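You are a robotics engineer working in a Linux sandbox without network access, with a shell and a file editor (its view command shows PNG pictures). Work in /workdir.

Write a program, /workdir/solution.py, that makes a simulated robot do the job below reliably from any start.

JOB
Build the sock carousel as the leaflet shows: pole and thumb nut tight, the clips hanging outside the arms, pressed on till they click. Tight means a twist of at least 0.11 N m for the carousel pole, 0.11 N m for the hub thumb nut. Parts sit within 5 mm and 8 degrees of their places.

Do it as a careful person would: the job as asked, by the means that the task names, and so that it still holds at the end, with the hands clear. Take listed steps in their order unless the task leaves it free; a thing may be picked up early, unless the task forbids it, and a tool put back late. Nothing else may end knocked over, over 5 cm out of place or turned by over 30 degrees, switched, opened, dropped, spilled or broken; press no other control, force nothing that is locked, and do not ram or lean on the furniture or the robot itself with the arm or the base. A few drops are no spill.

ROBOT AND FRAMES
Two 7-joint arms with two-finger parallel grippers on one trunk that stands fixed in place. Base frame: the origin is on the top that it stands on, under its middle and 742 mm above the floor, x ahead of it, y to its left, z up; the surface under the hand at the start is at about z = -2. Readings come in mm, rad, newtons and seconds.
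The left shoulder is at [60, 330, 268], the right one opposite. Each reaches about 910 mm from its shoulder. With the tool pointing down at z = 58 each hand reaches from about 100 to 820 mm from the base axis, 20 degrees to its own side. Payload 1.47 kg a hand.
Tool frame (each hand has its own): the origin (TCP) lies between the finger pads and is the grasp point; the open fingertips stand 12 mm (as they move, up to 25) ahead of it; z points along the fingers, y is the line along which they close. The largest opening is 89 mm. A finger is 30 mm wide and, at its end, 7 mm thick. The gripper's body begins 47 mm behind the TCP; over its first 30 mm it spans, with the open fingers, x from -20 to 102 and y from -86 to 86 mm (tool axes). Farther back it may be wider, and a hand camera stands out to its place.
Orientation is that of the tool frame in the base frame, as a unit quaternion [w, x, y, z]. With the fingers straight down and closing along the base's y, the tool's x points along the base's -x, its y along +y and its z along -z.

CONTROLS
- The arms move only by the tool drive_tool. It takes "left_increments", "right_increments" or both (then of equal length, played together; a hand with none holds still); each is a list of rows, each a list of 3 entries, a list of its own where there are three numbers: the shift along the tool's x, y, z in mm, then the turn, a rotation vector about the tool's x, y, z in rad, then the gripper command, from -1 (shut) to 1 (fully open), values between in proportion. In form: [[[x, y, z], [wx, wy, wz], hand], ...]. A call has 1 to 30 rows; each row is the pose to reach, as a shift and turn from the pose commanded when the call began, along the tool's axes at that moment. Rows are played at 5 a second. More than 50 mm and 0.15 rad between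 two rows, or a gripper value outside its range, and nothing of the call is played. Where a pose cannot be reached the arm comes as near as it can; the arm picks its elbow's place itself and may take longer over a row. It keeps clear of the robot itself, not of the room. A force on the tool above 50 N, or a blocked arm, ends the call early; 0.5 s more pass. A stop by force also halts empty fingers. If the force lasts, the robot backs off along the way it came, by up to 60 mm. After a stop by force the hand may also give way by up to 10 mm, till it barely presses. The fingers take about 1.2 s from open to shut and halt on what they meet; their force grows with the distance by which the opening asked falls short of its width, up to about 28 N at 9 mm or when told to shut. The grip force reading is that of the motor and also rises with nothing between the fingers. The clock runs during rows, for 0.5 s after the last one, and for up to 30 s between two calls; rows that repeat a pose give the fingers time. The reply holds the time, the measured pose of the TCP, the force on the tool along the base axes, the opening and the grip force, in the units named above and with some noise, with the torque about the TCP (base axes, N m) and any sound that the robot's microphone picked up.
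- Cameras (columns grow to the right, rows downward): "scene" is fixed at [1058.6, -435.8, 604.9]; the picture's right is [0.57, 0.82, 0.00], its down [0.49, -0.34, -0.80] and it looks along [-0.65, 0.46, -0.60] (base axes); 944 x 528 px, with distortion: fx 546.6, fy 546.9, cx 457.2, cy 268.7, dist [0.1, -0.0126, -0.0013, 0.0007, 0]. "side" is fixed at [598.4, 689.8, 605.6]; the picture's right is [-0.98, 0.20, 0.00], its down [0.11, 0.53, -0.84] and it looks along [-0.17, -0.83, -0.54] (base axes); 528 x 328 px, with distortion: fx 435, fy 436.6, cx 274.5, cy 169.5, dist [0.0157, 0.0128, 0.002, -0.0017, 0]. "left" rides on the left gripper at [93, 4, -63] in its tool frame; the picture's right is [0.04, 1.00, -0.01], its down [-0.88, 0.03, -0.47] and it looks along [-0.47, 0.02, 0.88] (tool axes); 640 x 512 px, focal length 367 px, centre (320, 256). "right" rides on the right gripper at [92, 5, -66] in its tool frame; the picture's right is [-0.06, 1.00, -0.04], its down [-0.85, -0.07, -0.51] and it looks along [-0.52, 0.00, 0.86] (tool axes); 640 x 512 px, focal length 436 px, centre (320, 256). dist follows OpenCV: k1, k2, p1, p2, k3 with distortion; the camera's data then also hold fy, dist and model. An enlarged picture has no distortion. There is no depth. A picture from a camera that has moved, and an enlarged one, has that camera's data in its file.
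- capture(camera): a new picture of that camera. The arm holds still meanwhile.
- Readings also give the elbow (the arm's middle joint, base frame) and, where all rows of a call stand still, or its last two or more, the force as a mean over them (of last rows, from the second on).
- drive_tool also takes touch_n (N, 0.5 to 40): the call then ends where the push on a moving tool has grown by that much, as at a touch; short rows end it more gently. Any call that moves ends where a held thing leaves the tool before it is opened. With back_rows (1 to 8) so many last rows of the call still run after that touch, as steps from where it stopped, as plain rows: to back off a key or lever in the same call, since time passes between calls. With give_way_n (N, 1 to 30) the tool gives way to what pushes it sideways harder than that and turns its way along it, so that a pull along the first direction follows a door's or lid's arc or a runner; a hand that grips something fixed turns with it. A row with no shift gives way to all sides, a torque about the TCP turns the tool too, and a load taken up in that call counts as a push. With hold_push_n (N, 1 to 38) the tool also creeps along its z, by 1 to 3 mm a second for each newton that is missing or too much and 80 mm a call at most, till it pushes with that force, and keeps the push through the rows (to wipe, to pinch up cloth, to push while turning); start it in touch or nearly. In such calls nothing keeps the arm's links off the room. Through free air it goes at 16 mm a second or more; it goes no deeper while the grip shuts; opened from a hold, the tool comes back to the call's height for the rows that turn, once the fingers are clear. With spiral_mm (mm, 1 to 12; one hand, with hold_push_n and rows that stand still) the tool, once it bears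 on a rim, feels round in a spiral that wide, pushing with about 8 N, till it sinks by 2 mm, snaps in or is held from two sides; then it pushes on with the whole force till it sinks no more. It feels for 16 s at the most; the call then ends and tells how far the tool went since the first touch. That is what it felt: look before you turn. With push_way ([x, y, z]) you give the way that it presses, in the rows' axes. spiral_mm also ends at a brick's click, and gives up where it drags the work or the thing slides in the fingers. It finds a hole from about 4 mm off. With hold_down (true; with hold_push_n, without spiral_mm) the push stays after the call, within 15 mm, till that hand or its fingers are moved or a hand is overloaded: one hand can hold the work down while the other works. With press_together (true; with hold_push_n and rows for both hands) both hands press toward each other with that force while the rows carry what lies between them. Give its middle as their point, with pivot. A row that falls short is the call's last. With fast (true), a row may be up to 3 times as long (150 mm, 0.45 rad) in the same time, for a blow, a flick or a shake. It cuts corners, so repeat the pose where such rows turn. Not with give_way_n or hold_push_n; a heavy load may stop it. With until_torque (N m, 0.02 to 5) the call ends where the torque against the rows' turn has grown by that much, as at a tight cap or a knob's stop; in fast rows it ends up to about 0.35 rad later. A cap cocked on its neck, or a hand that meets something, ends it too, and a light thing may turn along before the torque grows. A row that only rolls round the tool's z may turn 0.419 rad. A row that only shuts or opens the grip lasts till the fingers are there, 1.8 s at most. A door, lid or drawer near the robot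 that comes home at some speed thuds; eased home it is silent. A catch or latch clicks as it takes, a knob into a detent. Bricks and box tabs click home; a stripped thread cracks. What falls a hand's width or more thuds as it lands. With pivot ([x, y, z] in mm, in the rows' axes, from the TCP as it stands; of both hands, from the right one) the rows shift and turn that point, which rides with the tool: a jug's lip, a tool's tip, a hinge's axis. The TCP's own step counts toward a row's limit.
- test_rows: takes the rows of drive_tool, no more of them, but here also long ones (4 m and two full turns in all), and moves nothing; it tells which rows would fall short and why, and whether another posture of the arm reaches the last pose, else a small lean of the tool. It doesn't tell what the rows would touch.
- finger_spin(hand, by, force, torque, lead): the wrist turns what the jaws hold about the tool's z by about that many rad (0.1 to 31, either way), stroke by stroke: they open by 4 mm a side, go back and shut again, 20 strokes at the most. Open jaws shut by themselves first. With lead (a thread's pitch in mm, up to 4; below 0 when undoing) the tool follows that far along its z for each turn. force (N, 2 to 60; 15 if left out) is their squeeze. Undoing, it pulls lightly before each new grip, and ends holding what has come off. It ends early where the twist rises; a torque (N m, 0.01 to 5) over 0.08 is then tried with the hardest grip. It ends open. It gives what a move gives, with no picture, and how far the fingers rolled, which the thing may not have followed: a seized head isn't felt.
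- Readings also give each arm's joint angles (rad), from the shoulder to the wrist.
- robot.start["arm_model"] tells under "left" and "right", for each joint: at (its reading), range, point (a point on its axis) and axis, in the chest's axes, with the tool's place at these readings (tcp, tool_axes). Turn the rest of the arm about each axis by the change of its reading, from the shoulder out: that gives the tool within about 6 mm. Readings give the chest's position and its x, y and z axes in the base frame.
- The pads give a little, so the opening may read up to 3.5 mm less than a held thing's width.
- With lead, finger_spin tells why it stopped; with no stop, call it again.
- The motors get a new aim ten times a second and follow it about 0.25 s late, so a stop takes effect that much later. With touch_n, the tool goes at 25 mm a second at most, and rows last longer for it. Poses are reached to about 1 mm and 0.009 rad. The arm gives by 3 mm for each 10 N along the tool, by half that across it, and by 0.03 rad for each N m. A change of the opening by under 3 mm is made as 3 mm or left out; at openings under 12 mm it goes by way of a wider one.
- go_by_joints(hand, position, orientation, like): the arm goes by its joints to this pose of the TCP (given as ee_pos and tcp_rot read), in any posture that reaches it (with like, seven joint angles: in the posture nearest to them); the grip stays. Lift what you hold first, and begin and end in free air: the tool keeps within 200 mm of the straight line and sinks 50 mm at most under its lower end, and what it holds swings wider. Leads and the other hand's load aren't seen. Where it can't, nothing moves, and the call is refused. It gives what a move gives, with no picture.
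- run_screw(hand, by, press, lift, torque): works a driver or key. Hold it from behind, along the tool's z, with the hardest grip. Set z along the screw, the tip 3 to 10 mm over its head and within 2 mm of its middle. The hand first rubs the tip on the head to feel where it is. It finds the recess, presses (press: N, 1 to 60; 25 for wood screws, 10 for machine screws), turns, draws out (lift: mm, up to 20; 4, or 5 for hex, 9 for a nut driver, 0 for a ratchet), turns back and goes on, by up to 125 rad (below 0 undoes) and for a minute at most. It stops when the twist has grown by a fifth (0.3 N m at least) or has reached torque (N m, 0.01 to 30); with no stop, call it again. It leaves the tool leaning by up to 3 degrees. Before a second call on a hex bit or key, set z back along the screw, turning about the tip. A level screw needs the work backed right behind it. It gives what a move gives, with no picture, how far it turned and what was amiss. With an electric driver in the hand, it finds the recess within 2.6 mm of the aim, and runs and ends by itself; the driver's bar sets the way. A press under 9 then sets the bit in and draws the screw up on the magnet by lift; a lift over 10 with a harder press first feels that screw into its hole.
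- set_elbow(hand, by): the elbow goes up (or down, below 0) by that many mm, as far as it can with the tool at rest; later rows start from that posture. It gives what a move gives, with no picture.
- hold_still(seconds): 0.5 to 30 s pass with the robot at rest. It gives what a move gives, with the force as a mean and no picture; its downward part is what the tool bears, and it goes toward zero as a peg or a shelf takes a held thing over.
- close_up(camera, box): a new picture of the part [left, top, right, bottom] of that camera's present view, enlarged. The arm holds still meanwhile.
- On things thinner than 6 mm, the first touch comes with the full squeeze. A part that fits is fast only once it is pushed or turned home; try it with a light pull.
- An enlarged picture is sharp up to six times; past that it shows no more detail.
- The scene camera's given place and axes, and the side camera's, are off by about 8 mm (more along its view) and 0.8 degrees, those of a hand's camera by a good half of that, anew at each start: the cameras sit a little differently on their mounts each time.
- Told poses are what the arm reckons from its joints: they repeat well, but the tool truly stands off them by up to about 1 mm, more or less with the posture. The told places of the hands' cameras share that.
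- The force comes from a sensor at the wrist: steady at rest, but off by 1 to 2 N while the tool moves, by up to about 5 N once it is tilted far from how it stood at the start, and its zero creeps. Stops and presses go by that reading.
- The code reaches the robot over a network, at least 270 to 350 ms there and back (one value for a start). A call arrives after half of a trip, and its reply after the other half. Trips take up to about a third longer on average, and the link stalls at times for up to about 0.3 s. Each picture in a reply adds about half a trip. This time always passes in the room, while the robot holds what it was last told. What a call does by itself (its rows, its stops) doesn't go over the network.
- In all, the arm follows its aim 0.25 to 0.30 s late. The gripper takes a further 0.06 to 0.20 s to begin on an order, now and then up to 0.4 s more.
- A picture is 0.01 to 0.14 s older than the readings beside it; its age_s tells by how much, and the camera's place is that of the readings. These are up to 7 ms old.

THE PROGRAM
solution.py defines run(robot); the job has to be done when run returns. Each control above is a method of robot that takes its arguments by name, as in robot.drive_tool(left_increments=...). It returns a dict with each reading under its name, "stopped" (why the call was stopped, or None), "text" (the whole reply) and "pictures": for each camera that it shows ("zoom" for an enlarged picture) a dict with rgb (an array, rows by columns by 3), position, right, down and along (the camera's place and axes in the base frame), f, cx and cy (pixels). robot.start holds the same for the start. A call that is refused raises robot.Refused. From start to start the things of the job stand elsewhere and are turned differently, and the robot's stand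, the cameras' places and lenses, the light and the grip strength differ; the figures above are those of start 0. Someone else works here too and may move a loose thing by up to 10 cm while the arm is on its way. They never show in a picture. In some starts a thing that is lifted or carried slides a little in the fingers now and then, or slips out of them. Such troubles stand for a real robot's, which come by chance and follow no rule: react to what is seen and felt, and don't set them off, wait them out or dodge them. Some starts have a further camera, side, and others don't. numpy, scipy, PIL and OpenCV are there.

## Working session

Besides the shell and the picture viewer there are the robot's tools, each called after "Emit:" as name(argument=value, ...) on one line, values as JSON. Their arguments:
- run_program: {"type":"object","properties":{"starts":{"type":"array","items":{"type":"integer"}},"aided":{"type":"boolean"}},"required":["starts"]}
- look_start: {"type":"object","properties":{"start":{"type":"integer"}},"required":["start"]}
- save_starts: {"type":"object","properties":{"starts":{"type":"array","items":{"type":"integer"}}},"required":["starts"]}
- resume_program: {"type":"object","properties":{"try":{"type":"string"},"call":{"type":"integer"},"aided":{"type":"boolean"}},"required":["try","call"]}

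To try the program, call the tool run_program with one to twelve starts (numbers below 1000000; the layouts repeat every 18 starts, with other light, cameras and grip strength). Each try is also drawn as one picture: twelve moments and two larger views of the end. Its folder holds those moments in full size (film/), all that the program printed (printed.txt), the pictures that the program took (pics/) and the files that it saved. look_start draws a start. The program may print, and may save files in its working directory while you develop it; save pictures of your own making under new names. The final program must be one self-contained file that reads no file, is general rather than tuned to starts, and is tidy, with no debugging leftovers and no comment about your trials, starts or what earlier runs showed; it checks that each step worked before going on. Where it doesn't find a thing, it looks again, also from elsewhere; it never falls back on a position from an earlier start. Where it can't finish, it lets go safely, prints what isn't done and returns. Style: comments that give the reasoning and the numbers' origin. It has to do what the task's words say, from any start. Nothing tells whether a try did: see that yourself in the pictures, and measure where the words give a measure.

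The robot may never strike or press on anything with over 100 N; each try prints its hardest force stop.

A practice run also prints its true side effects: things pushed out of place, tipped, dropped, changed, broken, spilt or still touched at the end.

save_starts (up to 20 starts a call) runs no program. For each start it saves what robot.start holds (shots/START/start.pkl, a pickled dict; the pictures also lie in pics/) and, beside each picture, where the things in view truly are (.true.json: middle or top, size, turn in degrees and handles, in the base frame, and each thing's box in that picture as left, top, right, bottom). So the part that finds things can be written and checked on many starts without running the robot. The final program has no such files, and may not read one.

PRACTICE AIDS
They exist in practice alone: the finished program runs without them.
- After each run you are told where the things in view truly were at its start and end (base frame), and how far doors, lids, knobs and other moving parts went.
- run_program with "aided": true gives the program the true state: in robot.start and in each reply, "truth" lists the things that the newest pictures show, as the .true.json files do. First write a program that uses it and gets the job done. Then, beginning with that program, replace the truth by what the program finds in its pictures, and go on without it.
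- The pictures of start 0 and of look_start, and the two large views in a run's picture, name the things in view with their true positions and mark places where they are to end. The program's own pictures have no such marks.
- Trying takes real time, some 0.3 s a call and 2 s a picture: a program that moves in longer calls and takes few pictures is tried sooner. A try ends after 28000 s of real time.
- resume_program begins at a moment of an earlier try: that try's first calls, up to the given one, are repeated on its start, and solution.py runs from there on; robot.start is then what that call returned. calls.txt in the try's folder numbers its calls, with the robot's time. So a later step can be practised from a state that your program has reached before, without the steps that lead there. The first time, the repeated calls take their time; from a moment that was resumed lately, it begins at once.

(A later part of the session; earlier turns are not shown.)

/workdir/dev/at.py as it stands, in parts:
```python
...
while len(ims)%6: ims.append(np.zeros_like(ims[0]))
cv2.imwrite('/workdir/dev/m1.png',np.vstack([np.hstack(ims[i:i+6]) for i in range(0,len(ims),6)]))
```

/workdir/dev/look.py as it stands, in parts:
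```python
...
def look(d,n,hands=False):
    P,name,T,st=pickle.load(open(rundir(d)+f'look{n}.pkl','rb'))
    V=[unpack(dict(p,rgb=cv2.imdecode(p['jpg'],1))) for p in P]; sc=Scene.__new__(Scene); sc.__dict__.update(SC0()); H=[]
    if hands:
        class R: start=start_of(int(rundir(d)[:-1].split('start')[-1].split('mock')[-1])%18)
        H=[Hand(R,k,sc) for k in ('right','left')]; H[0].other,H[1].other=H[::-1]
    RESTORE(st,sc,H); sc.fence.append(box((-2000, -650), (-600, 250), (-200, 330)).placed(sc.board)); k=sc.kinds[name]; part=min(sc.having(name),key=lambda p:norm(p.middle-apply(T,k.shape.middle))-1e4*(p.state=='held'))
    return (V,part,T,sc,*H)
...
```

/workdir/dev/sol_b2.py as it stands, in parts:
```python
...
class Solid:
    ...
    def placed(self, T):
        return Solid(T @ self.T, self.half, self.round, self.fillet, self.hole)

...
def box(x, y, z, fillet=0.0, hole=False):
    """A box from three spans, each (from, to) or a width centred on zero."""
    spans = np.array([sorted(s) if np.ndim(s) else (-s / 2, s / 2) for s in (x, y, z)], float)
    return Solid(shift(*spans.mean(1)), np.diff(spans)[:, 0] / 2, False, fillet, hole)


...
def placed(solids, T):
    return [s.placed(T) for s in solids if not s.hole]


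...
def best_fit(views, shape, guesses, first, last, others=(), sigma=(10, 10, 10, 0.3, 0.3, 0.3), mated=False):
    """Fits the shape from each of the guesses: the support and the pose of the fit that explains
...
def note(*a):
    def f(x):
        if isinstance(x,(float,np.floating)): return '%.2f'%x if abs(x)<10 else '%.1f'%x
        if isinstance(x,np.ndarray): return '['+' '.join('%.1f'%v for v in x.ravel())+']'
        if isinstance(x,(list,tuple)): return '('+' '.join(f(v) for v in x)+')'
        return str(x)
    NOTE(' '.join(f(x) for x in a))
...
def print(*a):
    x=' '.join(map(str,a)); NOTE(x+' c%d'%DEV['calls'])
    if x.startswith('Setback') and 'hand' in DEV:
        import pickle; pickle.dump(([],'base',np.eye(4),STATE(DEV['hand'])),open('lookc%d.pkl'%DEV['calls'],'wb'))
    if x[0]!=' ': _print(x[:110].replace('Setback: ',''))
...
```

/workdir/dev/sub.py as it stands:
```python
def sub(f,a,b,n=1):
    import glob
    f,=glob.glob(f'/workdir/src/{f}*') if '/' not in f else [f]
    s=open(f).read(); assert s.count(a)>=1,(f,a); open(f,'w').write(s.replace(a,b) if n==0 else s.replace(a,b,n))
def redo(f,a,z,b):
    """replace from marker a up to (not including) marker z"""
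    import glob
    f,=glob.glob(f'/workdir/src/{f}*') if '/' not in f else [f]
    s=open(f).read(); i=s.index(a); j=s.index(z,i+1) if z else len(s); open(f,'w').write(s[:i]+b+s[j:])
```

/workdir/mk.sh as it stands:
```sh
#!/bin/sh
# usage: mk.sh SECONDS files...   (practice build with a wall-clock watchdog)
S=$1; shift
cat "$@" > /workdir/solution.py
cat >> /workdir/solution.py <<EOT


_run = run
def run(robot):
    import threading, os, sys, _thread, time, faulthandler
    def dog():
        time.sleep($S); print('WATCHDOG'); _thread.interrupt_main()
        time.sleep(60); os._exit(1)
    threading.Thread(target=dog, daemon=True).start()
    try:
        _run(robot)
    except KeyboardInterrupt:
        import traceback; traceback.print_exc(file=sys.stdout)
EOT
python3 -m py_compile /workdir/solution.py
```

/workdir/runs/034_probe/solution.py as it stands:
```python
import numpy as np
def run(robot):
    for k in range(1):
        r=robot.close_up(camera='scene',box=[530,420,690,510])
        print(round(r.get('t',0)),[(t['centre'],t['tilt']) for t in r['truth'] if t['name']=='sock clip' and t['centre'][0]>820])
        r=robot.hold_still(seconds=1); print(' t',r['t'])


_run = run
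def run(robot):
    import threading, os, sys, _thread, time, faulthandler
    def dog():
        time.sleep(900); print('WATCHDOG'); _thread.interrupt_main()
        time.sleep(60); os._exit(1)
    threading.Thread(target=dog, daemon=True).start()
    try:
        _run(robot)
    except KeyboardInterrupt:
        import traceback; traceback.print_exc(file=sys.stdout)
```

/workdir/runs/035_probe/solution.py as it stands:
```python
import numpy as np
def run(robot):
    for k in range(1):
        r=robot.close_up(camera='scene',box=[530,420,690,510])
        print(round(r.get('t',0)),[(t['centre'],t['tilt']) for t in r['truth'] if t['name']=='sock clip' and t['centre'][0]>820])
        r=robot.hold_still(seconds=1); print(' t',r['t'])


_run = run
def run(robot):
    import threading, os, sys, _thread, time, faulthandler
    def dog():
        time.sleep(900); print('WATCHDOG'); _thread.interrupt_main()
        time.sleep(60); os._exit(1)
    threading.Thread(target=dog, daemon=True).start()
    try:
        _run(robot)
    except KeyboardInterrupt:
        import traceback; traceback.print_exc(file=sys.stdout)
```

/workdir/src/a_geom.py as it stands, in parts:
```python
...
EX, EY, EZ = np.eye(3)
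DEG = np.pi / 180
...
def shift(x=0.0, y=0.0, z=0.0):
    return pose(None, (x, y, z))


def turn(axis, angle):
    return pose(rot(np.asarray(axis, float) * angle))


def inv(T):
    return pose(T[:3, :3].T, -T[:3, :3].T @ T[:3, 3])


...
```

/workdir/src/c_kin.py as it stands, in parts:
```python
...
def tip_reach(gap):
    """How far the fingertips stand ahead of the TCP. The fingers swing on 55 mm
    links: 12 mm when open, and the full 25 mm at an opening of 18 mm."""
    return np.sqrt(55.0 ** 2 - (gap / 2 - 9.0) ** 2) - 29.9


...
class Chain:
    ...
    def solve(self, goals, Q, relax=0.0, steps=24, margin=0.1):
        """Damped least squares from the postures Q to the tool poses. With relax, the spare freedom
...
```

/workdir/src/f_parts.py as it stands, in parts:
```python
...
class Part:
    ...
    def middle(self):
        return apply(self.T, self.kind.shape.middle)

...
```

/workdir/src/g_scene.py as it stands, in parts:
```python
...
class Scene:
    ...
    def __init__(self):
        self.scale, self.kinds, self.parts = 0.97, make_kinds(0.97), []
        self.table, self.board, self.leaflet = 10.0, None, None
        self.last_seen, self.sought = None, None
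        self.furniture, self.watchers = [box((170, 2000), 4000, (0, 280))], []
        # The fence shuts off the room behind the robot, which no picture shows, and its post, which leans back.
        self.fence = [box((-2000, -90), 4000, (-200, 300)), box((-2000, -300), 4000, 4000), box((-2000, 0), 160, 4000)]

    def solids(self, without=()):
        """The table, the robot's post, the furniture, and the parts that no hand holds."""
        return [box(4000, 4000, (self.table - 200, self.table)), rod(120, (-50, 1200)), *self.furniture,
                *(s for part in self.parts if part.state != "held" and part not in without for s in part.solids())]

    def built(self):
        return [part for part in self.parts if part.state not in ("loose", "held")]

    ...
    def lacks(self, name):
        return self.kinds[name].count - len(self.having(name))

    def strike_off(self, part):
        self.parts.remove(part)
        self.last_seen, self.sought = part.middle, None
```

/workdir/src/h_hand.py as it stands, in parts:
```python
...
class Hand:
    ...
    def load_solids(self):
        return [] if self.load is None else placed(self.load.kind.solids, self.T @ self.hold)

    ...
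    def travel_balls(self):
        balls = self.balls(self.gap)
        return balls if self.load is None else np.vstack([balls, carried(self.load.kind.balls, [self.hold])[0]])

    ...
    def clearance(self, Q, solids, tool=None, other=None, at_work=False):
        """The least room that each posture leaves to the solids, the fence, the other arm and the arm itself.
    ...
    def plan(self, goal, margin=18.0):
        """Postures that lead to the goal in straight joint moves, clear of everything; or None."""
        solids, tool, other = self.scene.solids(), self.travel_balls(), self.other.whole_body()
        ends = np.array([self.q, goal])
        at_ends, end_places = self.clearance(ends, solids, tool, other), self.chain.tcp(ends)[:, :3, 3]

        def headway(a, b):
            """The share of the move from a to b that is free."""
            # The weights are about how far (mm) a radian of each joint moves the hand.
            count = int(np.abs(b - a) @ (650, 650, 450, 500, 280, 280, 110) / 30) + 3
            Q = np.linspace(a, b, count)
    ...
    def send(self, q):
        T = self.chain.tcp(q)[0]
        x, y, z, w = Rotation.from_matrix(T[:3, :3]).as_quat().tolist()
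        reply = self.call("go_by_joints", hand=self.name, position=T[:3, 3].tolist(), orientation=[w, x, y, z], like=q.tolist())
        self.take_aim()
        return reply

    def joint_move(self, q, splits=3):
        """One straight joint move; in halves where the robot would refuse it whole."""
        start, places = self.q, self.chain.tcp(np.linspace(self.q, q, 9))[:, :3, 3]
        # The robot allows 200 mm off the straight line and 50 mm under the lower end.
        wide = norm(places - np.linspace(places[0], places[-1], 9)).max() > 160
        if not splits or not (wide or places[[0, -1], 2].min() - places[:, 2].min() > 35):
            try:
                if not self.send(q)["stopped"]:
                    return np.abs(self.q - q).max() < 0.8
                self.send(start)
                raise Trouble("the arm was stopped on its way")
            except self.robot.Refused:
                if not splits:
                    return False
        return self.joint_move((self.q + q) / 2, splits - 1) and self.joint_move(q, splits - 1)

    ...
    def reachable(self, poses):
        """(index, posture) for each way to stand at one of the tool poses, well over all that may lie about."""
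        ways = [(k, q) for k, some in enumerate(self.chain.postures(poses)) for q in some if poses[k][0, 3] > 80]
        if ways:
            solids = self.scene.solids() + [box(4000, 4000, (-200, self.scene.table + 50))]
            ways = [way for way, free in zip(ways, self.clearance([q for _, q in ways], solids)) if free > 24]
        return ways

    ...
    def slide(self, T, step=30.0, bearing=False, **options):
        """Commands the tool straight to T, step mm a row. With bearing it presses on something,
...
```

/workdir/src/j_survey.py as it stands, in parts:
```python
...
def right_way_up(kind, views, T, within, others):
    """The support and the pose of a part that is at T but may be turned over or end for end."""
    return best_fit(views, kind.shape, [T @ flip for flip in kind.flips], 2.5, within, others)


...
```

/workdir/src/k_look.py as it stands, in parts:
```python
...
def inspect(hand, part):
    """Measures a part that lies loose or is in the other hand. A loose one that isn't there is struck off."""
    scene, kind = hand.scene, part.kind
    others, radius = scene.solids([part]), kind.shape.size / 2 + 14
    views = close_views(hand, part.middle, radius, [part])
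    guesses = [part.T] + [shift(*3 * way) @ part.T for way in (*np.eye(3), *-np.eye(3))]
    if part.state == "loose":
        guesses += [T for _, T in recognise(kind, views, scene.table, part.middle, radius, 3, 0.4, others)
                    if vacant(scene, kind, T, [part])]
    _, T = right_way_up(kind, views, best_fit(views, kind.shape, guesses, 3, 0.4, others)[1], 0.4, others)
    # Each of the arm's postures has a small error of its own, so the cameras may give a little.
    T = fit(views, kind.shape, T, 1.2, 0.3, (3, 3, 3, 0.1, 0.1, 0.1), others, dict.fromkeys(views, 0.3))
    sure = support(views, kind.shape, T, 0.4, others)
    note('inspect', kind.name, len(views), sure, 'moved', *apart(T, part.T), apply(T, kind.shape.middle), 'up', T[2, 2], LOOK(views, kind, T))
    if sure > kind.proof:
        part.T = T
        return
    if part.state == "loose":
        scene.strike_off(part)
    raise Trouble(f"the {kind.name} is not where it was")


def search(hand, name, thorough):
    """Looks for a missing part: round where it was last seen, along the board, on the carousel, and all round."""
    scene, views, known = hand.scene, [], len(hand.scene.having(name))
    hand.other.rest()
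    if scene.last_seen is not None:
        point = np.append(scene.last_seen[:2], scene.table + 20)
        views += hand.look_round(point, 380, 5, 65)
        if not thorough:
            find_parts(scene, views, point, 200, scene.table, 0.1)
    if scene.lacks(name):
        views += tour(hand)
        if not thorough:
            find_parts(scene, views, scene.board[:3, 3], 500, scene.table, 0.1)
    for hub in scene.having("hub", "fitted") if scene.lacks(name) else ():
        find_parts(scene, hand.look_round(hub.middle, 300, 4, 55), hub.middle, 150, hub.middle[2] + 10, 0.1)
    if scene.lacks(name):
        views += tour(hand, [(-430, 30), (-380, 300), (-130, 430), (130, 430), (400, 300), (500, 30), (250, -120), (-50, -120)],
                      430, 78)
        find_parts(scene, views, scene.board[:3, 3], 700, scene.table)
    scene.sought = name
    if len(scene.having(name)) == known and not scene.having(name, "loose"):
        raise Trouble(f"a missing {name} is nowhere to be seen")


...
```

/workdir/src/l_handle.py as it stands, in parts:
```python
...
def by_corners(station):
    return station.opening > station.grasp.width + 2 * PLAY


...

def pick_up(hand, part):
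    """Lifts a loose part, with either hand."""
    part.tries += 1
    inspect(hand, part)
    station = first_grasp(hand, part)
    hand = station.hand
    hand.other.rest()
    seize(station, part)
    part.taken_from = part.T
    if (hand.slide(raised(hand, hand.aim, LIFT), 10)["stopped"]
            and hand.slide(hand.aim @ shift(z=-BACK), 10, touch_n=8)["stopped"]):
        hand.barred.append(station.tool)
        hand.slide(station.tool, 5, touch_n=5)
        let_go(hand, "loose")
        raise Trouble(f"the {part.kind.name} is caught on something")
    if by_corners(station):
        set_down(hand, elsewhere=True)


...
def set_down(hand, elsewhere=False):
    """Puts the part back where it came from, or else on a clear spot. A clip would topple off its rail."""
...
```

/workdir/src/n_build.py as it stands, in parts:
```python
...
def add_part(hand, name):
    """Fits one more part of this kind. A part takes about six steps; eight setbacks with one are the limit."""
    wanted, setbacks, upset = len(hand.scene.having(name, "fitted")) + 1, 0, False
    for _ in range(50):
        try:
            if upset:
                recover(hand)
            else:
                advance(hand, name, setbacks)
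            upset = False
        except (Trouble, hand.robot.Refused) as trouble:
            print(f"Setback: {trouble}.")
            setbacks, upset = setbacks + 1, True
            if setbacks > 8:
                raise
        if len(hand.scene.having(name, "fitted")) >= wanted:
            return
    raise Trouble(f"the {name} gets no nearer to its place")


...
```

```bash
cd /workdir && cat src/b_solids.py; sed -n '/^class Part/,$p' src/f_parts.py; sed -n 200,290p src/j_survey.py
```

```text
# --------------------------------------------------------------------------
# Solids: boxes and cylinders stand for every part, fixture and gripper, both
# for keeping clear of them and for matching their edges in the pictures.
# --------------------------------------------------------------------------

class Solid:
    """A box, or a cylinder round its z axis, with rounded edges. A hole has no bulk: only its rims are seen."""

    def __init__(self, T, half, round_=False, fillet=0.0, hole=False):
        self.T, self.half = T, np.asarray(half, float)
        self.round, self.fillet, self.hole = round_, fillet, hole
        reach = np.abs(T[:3, :3]) @ self.half
        self.low, self.high = T[:3, 3] - reach, T[:3, 3] + reach

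    def placed(self, T):
        return Solid(T @ self.T, self.half, self.round, self.fillet, self.hole)

    def scaled(self, s):
        return Solid(pose(self.T[:3, :3], self.T[:3, 3] * s), self.half * s, self.round, self.fillet * s, self.hole)

    def distance(self, points):
        """Signed distance of points from the surface."""
        p = np.abs((points - self.T[:3, 3]) @ self.T[:3, :3])
        if self.round:
            d = np.stack([np.hypot(p[..., 0], p[..., 1]), p[..., 2]], -1) - self.half[1:]
        else:
            d = p - self.half
        return norm(np.maximum(d, 0)) + np.minimum(d.max(-1), 0)

    def hides(self, points, eye, grow=0.0):
        """Which of the lines of sight from the points to the eye pass through the solid."""
        R, half = self.T[:3, :3], np.maximum(self.half + grow, 0.01)
        start, way = (points - self.T[:3, 3]) @ R, (eye - points) @ R
        way = np.where(np.abs(way) < 1e-9, 1e-9, way)
        a, b = (-half - start) / way, (half - start) / way
        enter, leave = np.minimum(a, b).max(1), np.maximum(a, b).min(1)
        if self.round:
            qa = (way[:, :2] ** 2).sum(1)
            qb = (way[:, :2] * start[:, :2]).sum(1)
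            root = np.sqrt(np.maximum(qb ** 2 - qa * ((start[:, :2] ** 2).sum(1) - half[0] ** 2), 0))
            enter, leave = np.maximum(enter, (-qb - root) / qa), np.minimum(leave, (-qb + root) / qa)
        return np.maximum(enter, 0) < np.minimum(leave, 1)

    def balls(self, largest, spacing=1.5):
        """Balls (x, y, z, radius) that line the surface from inside."""
        r = min(largest, self.half.min())
        core = self.half - r
        ticks = [np.linspace(-c, c, int(np.ceil(2 * c / (spacing * r) - 1e-6)) + 1) for c in core]
        p = np.stack(np.meshgrid(*ticks, indexing="ij"), -1).reshape(-1, 3)
        p = p[(np.abs(p) > core - 1e-6).any(1)]
        if self.round:
            p[:, :2] *= (np.abs(p[:, :2]).max(1) / np.maximum(norm(p[:, :2]), 1e-9))[:, None]
        return np.column_stack([apply(self.T, p), np.full(len(p), r)])


def box(x, y, z, fillet=0.0, hole=False):
    """A box from three spans, each (from, to) or a width centred on zero."""
    spans = np.array([sorted(s) if np.ndim(s) else (-s / 2, s / 2) for s in (x, y, z)], float)
    return Solid(shift(*spans.mean(1)), np.diff(spans)[:, 0] / 2, False, fillet, hole)


def rod(diameter, z, fillet=0.0, hole=False):
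    return Solid(shift(z=np.mean(z)), (diameter / 2, diameter / 2, abs(z[1] - z[0]) / 2), True, fillet, hole)


def placed(solids, T):
    return [s.placed(T) for s in solids if not s.hole]


def carried(balls, poses):
    """The balls (n, 4) at each of the poses (m, 4, 4), as (m, n, 4)."""
    poses = np.asarray(poses)
    out = np.empty((len(poses), len(balls), 4))
    out[..., :3] = balls[:, :3] @ poses[:, :3, :3].transpose(0, 2, 1) + poses[:, None, :3, 3]
    out[..., 3] = balls[:, 3]
    return out


def room(balls, solids, enough=20.0):
    """For each set of balls in (m, n, 4): its least distance from the solids, capped at enough."""
    least = np.full(len(balls), float(enough))
    if balls.size == 0:
        return least
    centre, radius = balls[..., :3], balls[..., 3]
    low = (centre - radius[..., None]).min(1) - enough
    high = (centre + radius[..., None]).max(1) + enough
    for s in solids:
        near = np.flatnonzero(((low < s.high) & (high > s.low)).all(1))
        if len(near):
            least[near] = np.minimum(least[near], (s.distance(centre[near]) - radius[near]).min(1))
    return least


def room_between(a, b):
    """Least distance between the balls a (m, n, 4) and b (m or 1, k, 4), for each of the m."""
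    pa, pb = a[..., :3], b[..., :3]
    square = (pa ** 2).sum(-1)[:, :, None] + (pb ** 2).sum(-1)[:, None] - 2 * pa @ pb.transpose(0, 2, 1)
    return (np.sqrt(np.maximum(square, 0)) - a[:, :, None, 3] - b[:, None, :, 3]).min((1, 2))


class Part:
    """One part. It is loose, then held, set on its seat, made fast, and fitted once pictures
    show it in its place. From "set" on, seat is that place as seen from the part parent."""

    def __init__(self, kind, T, state="loose"):
        self.kind, self.T, self.state = kind, T, state
        self.parent, self.seat, self.taken_from, self.tries = None, None, T, 0

    @property
    def middle(self):
        return apply(self.T, self.kind.shape.middle)

    def solids(self):
        return placed(self.kind.solids, self.T)




def measure_fixtures(hand, views):
    """Fits the base, the board and the leaflet. The base gives the board's height best."""
    scene, (hub,) = hand.scene, hand.scene.having("hub")
    base, board = find_base(scene, views), Shape([s.scaled(scene.scale) for s in board_solids()], 4)
    guesses = [pose(scene.board[:3, :3], (*T[:2, 3], base[2, 3])) @ turn(EZ, angle * DEG)
               for T in (base, scene.board) for angle in range(-6, 7, 2)]
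    _, T = best_fit(views, board, guesses, 12, 0.7, sigma=(20, 20, FIXED, FIXED, FIXED, 0.1))
    T, base, hub.T = refine_camera(hand, views, [(board, T), (scene.kinds["base"].shape, base), (hub.kind.shape, hub.T)])
    scene.board = shift(z=(base - T)[2, 3]) @ T
    note('board', support(views, board, T, 0.7), support(views, scene.kinds["base"].shape, base), (base - T)[2, 3])
    if support(views, board, T, 0.7) < 0.35:
        raise Trouble("the board is not as it should be")
    scene.leaflet = fit(views, Shape([leaflet_solid()], 10), scene.leaflet, 20, 1.5, (20, 20, 10, 0.03, FIXED, 0.1))
    scene.table = scene.board[2, 3] - 10.5
    # The leaflet has a flat foot behind it, and each of the robot's arms stands on a plate.
    scene.furniture = placed(board.solids, scene.board) + placed([leaflet_solid(), box(423, (0, 150), (0, 3))], scene.leaflet)
    scene.furniture += [box(130, 130, (-30, 0)).placed(shift(*arm.chain.shoulder[:2])) for arm in (hand, hand.other)]
    # A higher bench with things on it stands beyond the end of the board where the arms lie.
    scene.fence.append(box((-2000, -650), (-600, 250), (-200, 330)).placed(scene.board))
    scene.parts.append(Part(scene.kinds["base"], base, "fitted"))


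def vacant(scene, kind, T, without=()):
    """Whether a part at T would be another one than those that are known."""
    return all(norm(part.middle - apply(T, kind.shape.middle)) > 9 for part in scene.parts if part not in without)


def find_parts(scene, views, around, radius, level, doubt=0.0):
    """Adds the missing parts that the views show within the radius, lying on or a little over the level.
    The kinds come in such an order that a place is taken before a likeness could claim it.
    doubt raises the bar, for views that may well not show the part at all."""
    def admit(kind, found, bar):
        for sure, T in found:
            if (scene.lacks(kind.name) and sure > bar and vacant(scene, kind, T)
                    and overlap(kind.shape, T, scene.solids()) < 3 and not adopt(scene, kind, T)):
                scene.parts.append(Part(kind, T))
                note('found', kind.name, sure, scene.parts[-1].middle, T[2, 2])

    for kind in scene.kinds.values():
        if scene.lacks(kind.name):
            admit(kind, recognise(kind, views, level, around, radius, 2 * kind.count + 3, 0.5, scene.solids()), kind.proof + doubt)
    for kind in scene.kinds.values():
        if scene.lacks(kind.name):
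            admit(kind, recognise_leaning(scene, kind, views, level, around, radius), kind.proof + 0.15)


def tour(hand, stops=((-300, -40), (-300, 130), (330, 30), (150, 40), (-60, 40)), distance=350, elevation=68):
    """Three pictures of each of the stops, given as places on the board; by default they cover it and its margins."""
    points = apply(hand.scene.board, [(x, y, 10) for x, y in stops])
    return [view for point in points if point[0] > 60 for view in hand.look_round(point, distance, 3, elevation)]


def place_watcher(watcher, hand):
    """Finds a fixed camera's true place from the board and the parts. Tells whether that worked."""
    scene, (base,) = hand.scene, hand.scene.having("base")
    view, pivot = watcher.snap(base.middle, 280, hand), shift(*base.middle)
    # Its told place and direction put things up to 40 mm off, so begin with the base alone.
    guesses = [shift(x, y) @ base.T for x, y in itertools.product(range(-50, 51, 25), repeat=2)]
    _, T = best_fit([view], base.kind.shape, guesses, 15, 1.0, sigma=(20, 20, *[FIXED] * 4))
    view.T = shift(*(base.T - T)[:3, 3]) @ view.T
    things = [(part.kind.shape, part.T, scene.solids([part])) for part in scene.parts]
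    things.append((Shape([s.scaled(scene.scale) for s in board_solids()], 4), scene.board, ()))
    x = align([(view, shape, lambda x, T=T: nudged(pivot, x) @ inv(pivot) @ T, others) for shape, T, others in things],
              (10, 10, 10, 0.015, 0.015, 0.015), narrowing(12, 0.6))
    watcher.whole.T = view.T = pivot @ inv(nudged(pivot, x)) @ view.T
    met, total = np.sum([edge_counts([view], shape, T, 0.8, others) for shape, T, others in things], 0)
    note('watcher', watcher.name, met / total, int(total), (view.T - view.told)[:3, 3], apart(view.T, view.told)[1] / DEG, LOOK([view], base.kind, base.T))
    return met / total > 0.45


def survey(hand):
    """Finds everything, and returns the hand that is nearer to the board: it does the building."""
    scene = hand.scene
    views = overview(hand)
    if norm(hand.other.chain.shoulder - scene.board[:3, 3]) < norm(hand.chain.shoulder - scene.board[:3, 3]) - 50:
        hand = hand.other
        views = overview(hand)
    views += tour(hand)
    if not any(calibrate(hand, views, point) for point in orange_discs(scene, views)):
        raise Trouble("the hub can't be made out")
    measure_fixtures(hand, views)
    find_parts(scene, views, scene.board[:3, 3], 500, scene.table)
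    hand.rest()
    watchers = [Watcher(hand.robot, name) for name in ("scene", "side") if name in hand.robot.start["pictures"]]
    # Enlarged six times, a camera should give two pixels to the millimetre.
    scene.watchers = [each for each in watchers if each.whole.px_per_mm(scene.board[:3, 3]) > 0.33 and place_watcher(each, hand)]
    return hand
```

```bash
cd /workdir && cat > /tmp/ed2.py <<'E'
import sys; sys.path.insert(0,'/workdir/dev')
from sub import *
sub('g_scene','''        self.last_seen, self.sought = None, None
''','''        self.lost, self.sought, self.bumps = [], None, []
''')
sub('g_scene','''    def built(self):''','''    def obstacles(self):
        """What a travelling arm keeps clear of: the solids, the places where
        it has met something, and the seats on which a lost part may have stayed."""
        return self.solids() + self.bumps + [s for part in self.lost if part.parent and self.lacks(part.kind.name)
                                             for s in placed(part.kind.solids, part.parent.T @ part.seat)]

    def built(self):''')
sub('g_scene','''        self.last_seen, self.sought = part.middle, None
''','''        self.lost.append(part)
        self.sought = None
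''')
sub('k_look','''    if scene.last_seen is not None:
        point = np.append(scene.last_seen[:2], scene.table + 20)
''','''    if scene.lost:
        point = np.append(scene.lost[-1].middle[:2], scene.table + 20)
''')
sub('h_hand','solids, tool, other = self.scene.solids(), self.travel_balls()','solids, tool, other = self.scene.obstacles(), self.travel_balls()')
sub('h_hand','solids = self.scene.solids() + [box(4000','solids = self.scene.obstacles() + [box(4000')
sub('h_hand','''                self.send(start)
''','''                self.scene.bumps += self.solids() + self.load_solids()
                self.send(start)
''')
sub('k_look','''    _, T = right_way_up(kind, views, best_fit(views, kind.shape, guesses, 3, 0.4, others)[1], 0.4, others)
''','''    else:
        pads = hand.other.T @ shift(z=tip_reach(hand.other.gap) - 6)
        guesses += [pads @ shift(x) @ turn(EY, angle * DEG) @ inv(pads) @ part.T for x in (-5, 0, 5) for angle in range(-40, 41, 8)]
    _, T = right_way_up(kind, views, best_fit(views, kind.shape, guesses, 3, 0.4, others)[1], 0.4, others)
''')
sub('k_look','''    """Measures a part that lies loose or is in the other hand. A loose one that isn't there is struck off."""''',
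'''    """Measures a part that lies loose, and may have been moved; or that is in the other
    hand, and may have swung between its pads. A loose one that isn't there is struck off."""''')
sub('l_handle','''def pick_up(hand, part):''','''def leave_edge(hand):
    """The table ends right beside the board. A lifted part is brought in from there
    before it goes any higher, so that it is carried over the table and not over the floor."""
    board = hand.scene.board
    for way in np.array([100, 60, 20]) - (inv(board) @ hand.T)[1, 3]:
        T = shift(*way * board[:3, 1] + 20 * EZ) @ hand.aim
        (q,), (reached,) = hand.chain.solve(T, [hand.q])
        if way > 50 and reached and np.abs(q - hand.q).max() < 0.7:
            # At first the part is still close to its neighbours.
            if (hand.clearance(np.linspace(hand.q, q, 9)[1:], hand.scene.obstacles()) > np.linspace(4, 18, 8)).all():
                hand.slide(T)
                return


def pick_up(hand, part):''')
sub('l_handle','''    if by_corners(station):
        set_down(hand, elsewhere=True)
''','''    leave_edge(hand)
    note('  carried in', (inv(hand.scene.board) @ hand.T)[:3, 3])
    if by_corners(station):
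        set_down(hand, elsewhere=True)
''')
sub('n_build','''A part takes about six steps; eight setbacks with one are the limit."""''','''A part takes about six steps; twelve setbacks with one are the limit."""''')
sub('n_build','for _ in range(50):','for _ in range(70):')
sub('n_build','if setbacks > 8:','if setbacks > 12:')
E
./py /tmp/ed2.py; grep -n "last_seen" src/*.py dev/*.py exp/*.py | head; (timeout 520 ./py dev/mock.py 44 > /tmp/m44.txt 2>&1 & timeout 520 ./py dev/mock.py 43 > /tmp/m43.txt 2>&1; wait); tail -5 /tmp/m44.txt /tmp/m43.txt; grep -h "carried in" dev/mock44.txt dev/mock43.txt
```

```text
dev/sol_b1.py:858:        self.table, self.board, self.leaflet, self.last_seen = 10.0, None, None, None
dev/sol_b1.py:1553:    scene.last_seen = part.middle
dev/sol_b1.py:1559:    if scene.last_seen is not None:
dev/sol_b1.py:1560:        point = np.append(scene.last_seen[:2], scene.table + 20)
dev/sol_b2.py:872:        self.last_seen, self.sought = None, None
dev/sol_b2.py:893:        self.last_seen, self.sought = part.middle, None
dev/sol_b2.py:1649:    if scene.last_seen is not None:
dev/sol_b2.py:1650:        point = np.append(scene.last_seen[:2], scene.table + 20)
dev/t7.py:6:sc.last_seen=np.array([500.,-200,0]); print(len(A)); k=sc.kinds['clip']
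dev/t7.py:7:for V,c,r in ((A[:5],np.append(sc.last_seen[:2],0),200),(A[:20],sc.board[:3,3],500),(A,sc.board[:3,3],700)):
  carried in [372.9 99.8 103.4]
  carried in [172.4 102.5 95.5]
  carried in [-119.8 100.5 105.7]
  carried in [-280.9 189.8 80.1]
  carried in [-173.4 100.0 123.5]
  carried in [-218.9 112.0 102.6]
  carried in [-200.6 67.7 108.5]
  carried in [-217.9 100.1 123.4]
  carried in [-237.2 100.2 122.0]
  carried in [-107.8 69.4 91.5]
  carried in [-160.6 95.1 87.7]
  carried in [286.2 100.0 151.4]
  carried in [265.0 100.1 150.4]
  carried in [238.6 100.0 150.7]
  carried in [205.9 100.0 151.2]
  carried in [157.5 -45.5 132.3]
  carried in [127.9 -62.1 133.1]
  carried in [207.9 105.3 92.4]
  carried in [-135.1 99.8 106.7]
  carried in [-328.5 99.6 111.5]
  carried in [-246.6 60.0 109.2]
  carried in [-217.9 100.5 126.0]
  carried in [-234.1 76.7 102.5]
  carried in [-222.8 112.3 106.4]
  carried in [-265.7 149.1 89.8]
  carried in [-144.7 72.2 90.9]
  carried in [150.4 40.7 88.4]
  carried in [311.4 60.0 152.1]
  carried in [276.0 60.2 153.3]
  carried in [231.7 59.7 152.7]
  carried in [197.9 100.0 153.1]
  carried in [167.4 100.4 154.4]
  carried in [131.2 -58.8 133.7]tail: option used in invalid context -- 5
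```

```bash
cd /workdir && cat > /tmp/ed3.py <<'E'
import sys; sys.path.insert(0,'/workdir/dev')
from sub import *
redo('l_handle','def leave_edge(hand):','def pick_up(hand, part):','''def leave_edge(hand):
    """The table ends right beside the board. A lifted part is brought in from there, if need be at a slant
    away from the carousel, before it goes any higher: so it is carried over the table and not over the floor."""
    board = hand.scene.board
    x, y = (inv(board) @ hand.T)[:2, 3]
    for inward, away in itertools.product((100 - y, 60 - y, 20 - y), (0, 60 * np.sign(x))):
        T = shift(*board[:3, :3] @ (away, inward, 20)) @ hand.aim
        (q,), (reached,) = hand.chain.solve(T, [hand.q])
        if inward > 50 and reached and np.abs(q - hand.q).max() < 0.7:
            # At first the part is still close to its neighbours.
            if (hand.clearance(np.linspace(hand.q, q, 9)[1:], hand.scene.obstacles()) > np.linspace(4, 18, 8)).all():
                hand.slide(T)
                return


''')
E
./py /tmp/ed3.py; tail -n 3 /tmp/m44.txt; tail -n 3 /tmp/m43.txt;  (timeout 540 ./py dev/mock.py 44 > /tmp/m44.txt 2>&1 & timeout 540 ./py dev/mock.py 41 > /tmp/m41.txt 2>&1; wait); tail -n 3 /tmp/m44.txt; tail -n 3 /tmp/m41.txt; grep -h "carried in" dev/mock44.txt dev/mock41.txt | tr '\n' ' '
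```

```text
44 set down nut right  | sim 1554 s, cpu 212 s, 232 pics, 789 calls, H []
43 sim 1508 s, cpu 202 s, 268 pics, 758 calls, H []
44 set down nut right  | sim 1549 s, cpu 226 s, 232 pics, 783 calls, H []
41 seize arm left cost | seize arm left cost | sim 1591 s, cpu 257 s, 273 pics, 797 calls, H []
  carried in [372.9 99.8 103.4]   carried in [172.4 102.5 95.5]   carried in [-119.8 100.5 105.7]   carried in [-280.9 189.8 80.1]   carried in [-173.4 100.0 123.5]   carried in [-218.9 112.0 102.6]   carried in [-200.6 67.7 108.5]   carried in [-217.9 100.1 123.4]   carried in [-237.2 100.2 122.0]   carried in [-107.8 69.4 91.5]   carried in [-160.6 95.1 87.7]   carried in [286.3 100.0 151.4]   carried in [265.0 100.1 150.4]   carried in [238.6 100.0 150.7]   carried in [205.9 100.0 151.2]   carried in [218.1 100.4 151.8]   carried in [187.7 99.9 152.8]   carried in [167.9 103.3 94.8]   carried in [-171.5 100.0 107.1]   carried in [-217.3 153.4 93.6]   carried in [-252.0 75.9 100.9]   carried in [-252.6 99.9 120.8]   carried in [-228.9 99.7 123.8]   carried in [-359.2 94.5 83.7]   carried in [-307.3 55.2 93.6]   carried in [-127.1 103.6 90.7]   carried in [206.8 99.9 108.0]   carried in [292.8 99.7 151.8]   carried in [257.4 99.4 152.2]   carried in [231.0 100.0 149.7]   carried in [192.9 99.7 151.1]   carried in [157.9 -59.0 129.9]   carried in [110.4 -58.1 133.7] 
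```

```bash
cd /workdir && grep -A3 "carried in \[1[15][07]" dev/mock41.txt | cut -c1-150; ls /tmp/mock41 | wc -l; sed -n '/^def leave_edge/,/^def pick_up/p' src/l_handle.py
```

```text
  carried in [157.9 -59.0 129.9]
  hold clip 1 0 0.83 19 [0.1 0.1 0.1] 0.06 slid 0.84 18 [-0.1 0.1 0.2] 0.23
  held 0.83 [0.1 0.1 0.1] 0.06 #101
put clip 0.29 tool z [0.0 0.0 -1.0] q [-0.2 -0.3 -0.0 2.3 0.0 1.2 -2.3]
--
  carried in [110.4 -58.1 133.7]
  hold clip 1 0 0.84 21 [0.2 -0.1 0.2] 0.06 slid 0.85 20 [0.3 -0.1 0.0] 0.19
  held 0.84 [0.2 -0.1 0.2] 0.06 #106
put clip 0.38 tool z [0.5 -0.0 -0.9] q [0.4 -0.3 -0.1 2.5 -0.4 0.5 -2.6]
112
def leave_edge(hand):
    """The table ends right beside the board. A lifted part is brought in from there, if need be at a slant
    away from the carousel, before it goes any higher: so it is carried over the table and not over the floor."""
    board = hand.scene.board
    x, y = (inv(board) @ hand.T)[:2, 3]
    for inward, away in itertools.product((100 - y, 60 - y, 20 - y), (0, 60 * np.sign(x))):
        T = shift(*board[:3, :3] @ (away, inward, 20)) @ hand.aim
        (q,), (reached,) = hand.chain.solve(T, [hand.q])
        if inward > 50 and reached and np.abs(q - hand.q).max() < 0.7:
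            # At first the part is still close to its neighbours.
            if (hand.clearance(np.linspace(hand.q, q, 9)[1:], hand.scene.obstacles()) > np.linspace(4, 18, 8)).all():
                hand.slide(T)
                return


def pick_up(hand, part):
```

```bash
cd /workdir && cat > dev/t_e.py <<'E'
from look import *
np.set_printoptions(precision=1,suppress=True,linewidth=200)
for spec in sys.argv[1:]:
    d,n=spec.split(':')
    V,part,T,sc,hand,L=look(d,n,True); board=sc.board
    x, y = (inv(board) @ hand.T)[:2, 3]; print(spec,x,y,'tool x in board',(inv(board)@hand.T)[:3,0], hand.clearance(hand.q,sc.obstacles()))
    for up in (20,70):
      for inward, away in itertools.product((100 - y, 20 - y), (0, 60, 110)):
        T = shift(*board[:3, :3] @ (away, inward, up)) @ hand.aim
        (q,), (reached,) = hand.chain.solve(T, [hand.q])
        print(up,round(inward),away,reached,np.abs(q-hand.q).max().round(2),hand.clearance(np.linspace(hand.q, q, 9)[1:], sc.obstacles()))
E
./py dev/t_e.py m41:101 m41:106
```

```text
m41:101 157.93422567611458 -59.026287469773706 tool x in board [-0.9 -0.3 -0. ] [5.7]
20 159 0 True 0.28 [  8.9  -3.5 -14.4  -2.2  15.4   4.4  -7.7  -9.2]
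20 159 60 True 0.53 [  7.8  -9.2 -11.3   9.4  30.7  29.6  16.   12. ]
20 159 110 False 0.86 [ -2.1  -9.2  -1.6 -12.8 -33.5 -53.5 -72.6 -90.7]
20 79 0 True 0.14 [ 9.5 10.8  6.3 -2.6 -8.6 -6.9 -4.2  1.7]
20 79 60 True 0.46 [ 16.    9.2  -3.1 -12.9 -11.7  -2.4   9.2  20.9]
20 79 110 False 0.86 [12.7  3.5 -6.5 -4.9 -0.8  6.4 12.9 17. ]
70 159 0 True 0.29 [12.5 -4.4 -6.1  9.8 28.2 25.5 27.6 36.3]
70 159 60 True 0.71 [ 11.1 -12.   -4.1  18.3  40.   40.   39.1  40. ]
70 159 110 False 0.86 [ -2.   -9.    3.6  -9.1 -17.  -29.3 -39.4 -47.4]
70 79 0 True 0.16 [12.3 14.6  6.7  4.6 10.2 19.7 29.6 30.5]
70 79 60 True 0.6 [18.8  7.2 -2.3  2.9 11.8 23.  35.3 40. ]
70 79 110 False 0.86 [  3.1 -10.   -8.6 -11.5 -12.3 -25.6 -37.3 -47.4]
m41:106 110.43292923607794 -58.142655160414336 tool x in board [ 0.8 -0.2 -0.5] [7.]
20 158 0 True 0.24 [ 4.1 -0.9 -3.   1.3 11.4 11.3  0.3 -4.8]
20 158 60 False 4.4 [  32.7  -22.2  -27.3  -39.6   11.2   -0.4 -102.4 -140.8]
20 158 110 False 4.64 [  9.9   5.2  -2.1 -35.2 -38.  -22.2 -39.6 -12.5]
20 78 0 True 0.12 [ 6.1  3.5 -1.5 -4.4 -8.1 -6.2 -4.5 -3.6]
20 78 60 False 4.14 [ 10.9 -21.2 -33.6 -21.1 -20.4   2.1 -15.4 -91.2]
20 78 110 False 4.63 [ 13.5  29.9  23.7 -11.9 -41.8 -46.3 -35.6  -4.7]
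70 158 0 True 0.28 [ 1.8 -6.8 -2.8  1.7 -1.5 -3.8 -9.2 -2.3]
70 158 60 False 6.68 [40. 40. 40. 40. 40. 40. 40. 40.]
70 158 110 False 5.29 [ 21.3  -4.2 -38.5 -41.3 -21.3 -48.1 -22.8  29.3]
70 78 0 True 0.16 [ 8.9 -0.8 -7.3 -9.8 -8.4 -6.1 -3.1  4.8]
70 78 60 False 6.54 [40. 40. 40. 40. 40. 40. 40. 40.]
70 78 110 False 5.22 [ 15.4  11.4  -1.4  -5.8 -26.5 -40.9 -27.6  27.6]
```

```bash
cd /workdir && cp -r src dev/src_bak6 && ./mk.sh 9000 src/*_*.py dev/note.py exp/real.py && wc -l solution.py && df -h . | tail -1
```

```text
2684 solution.py
/dev/vda        252G   12G   70G  14% /
```

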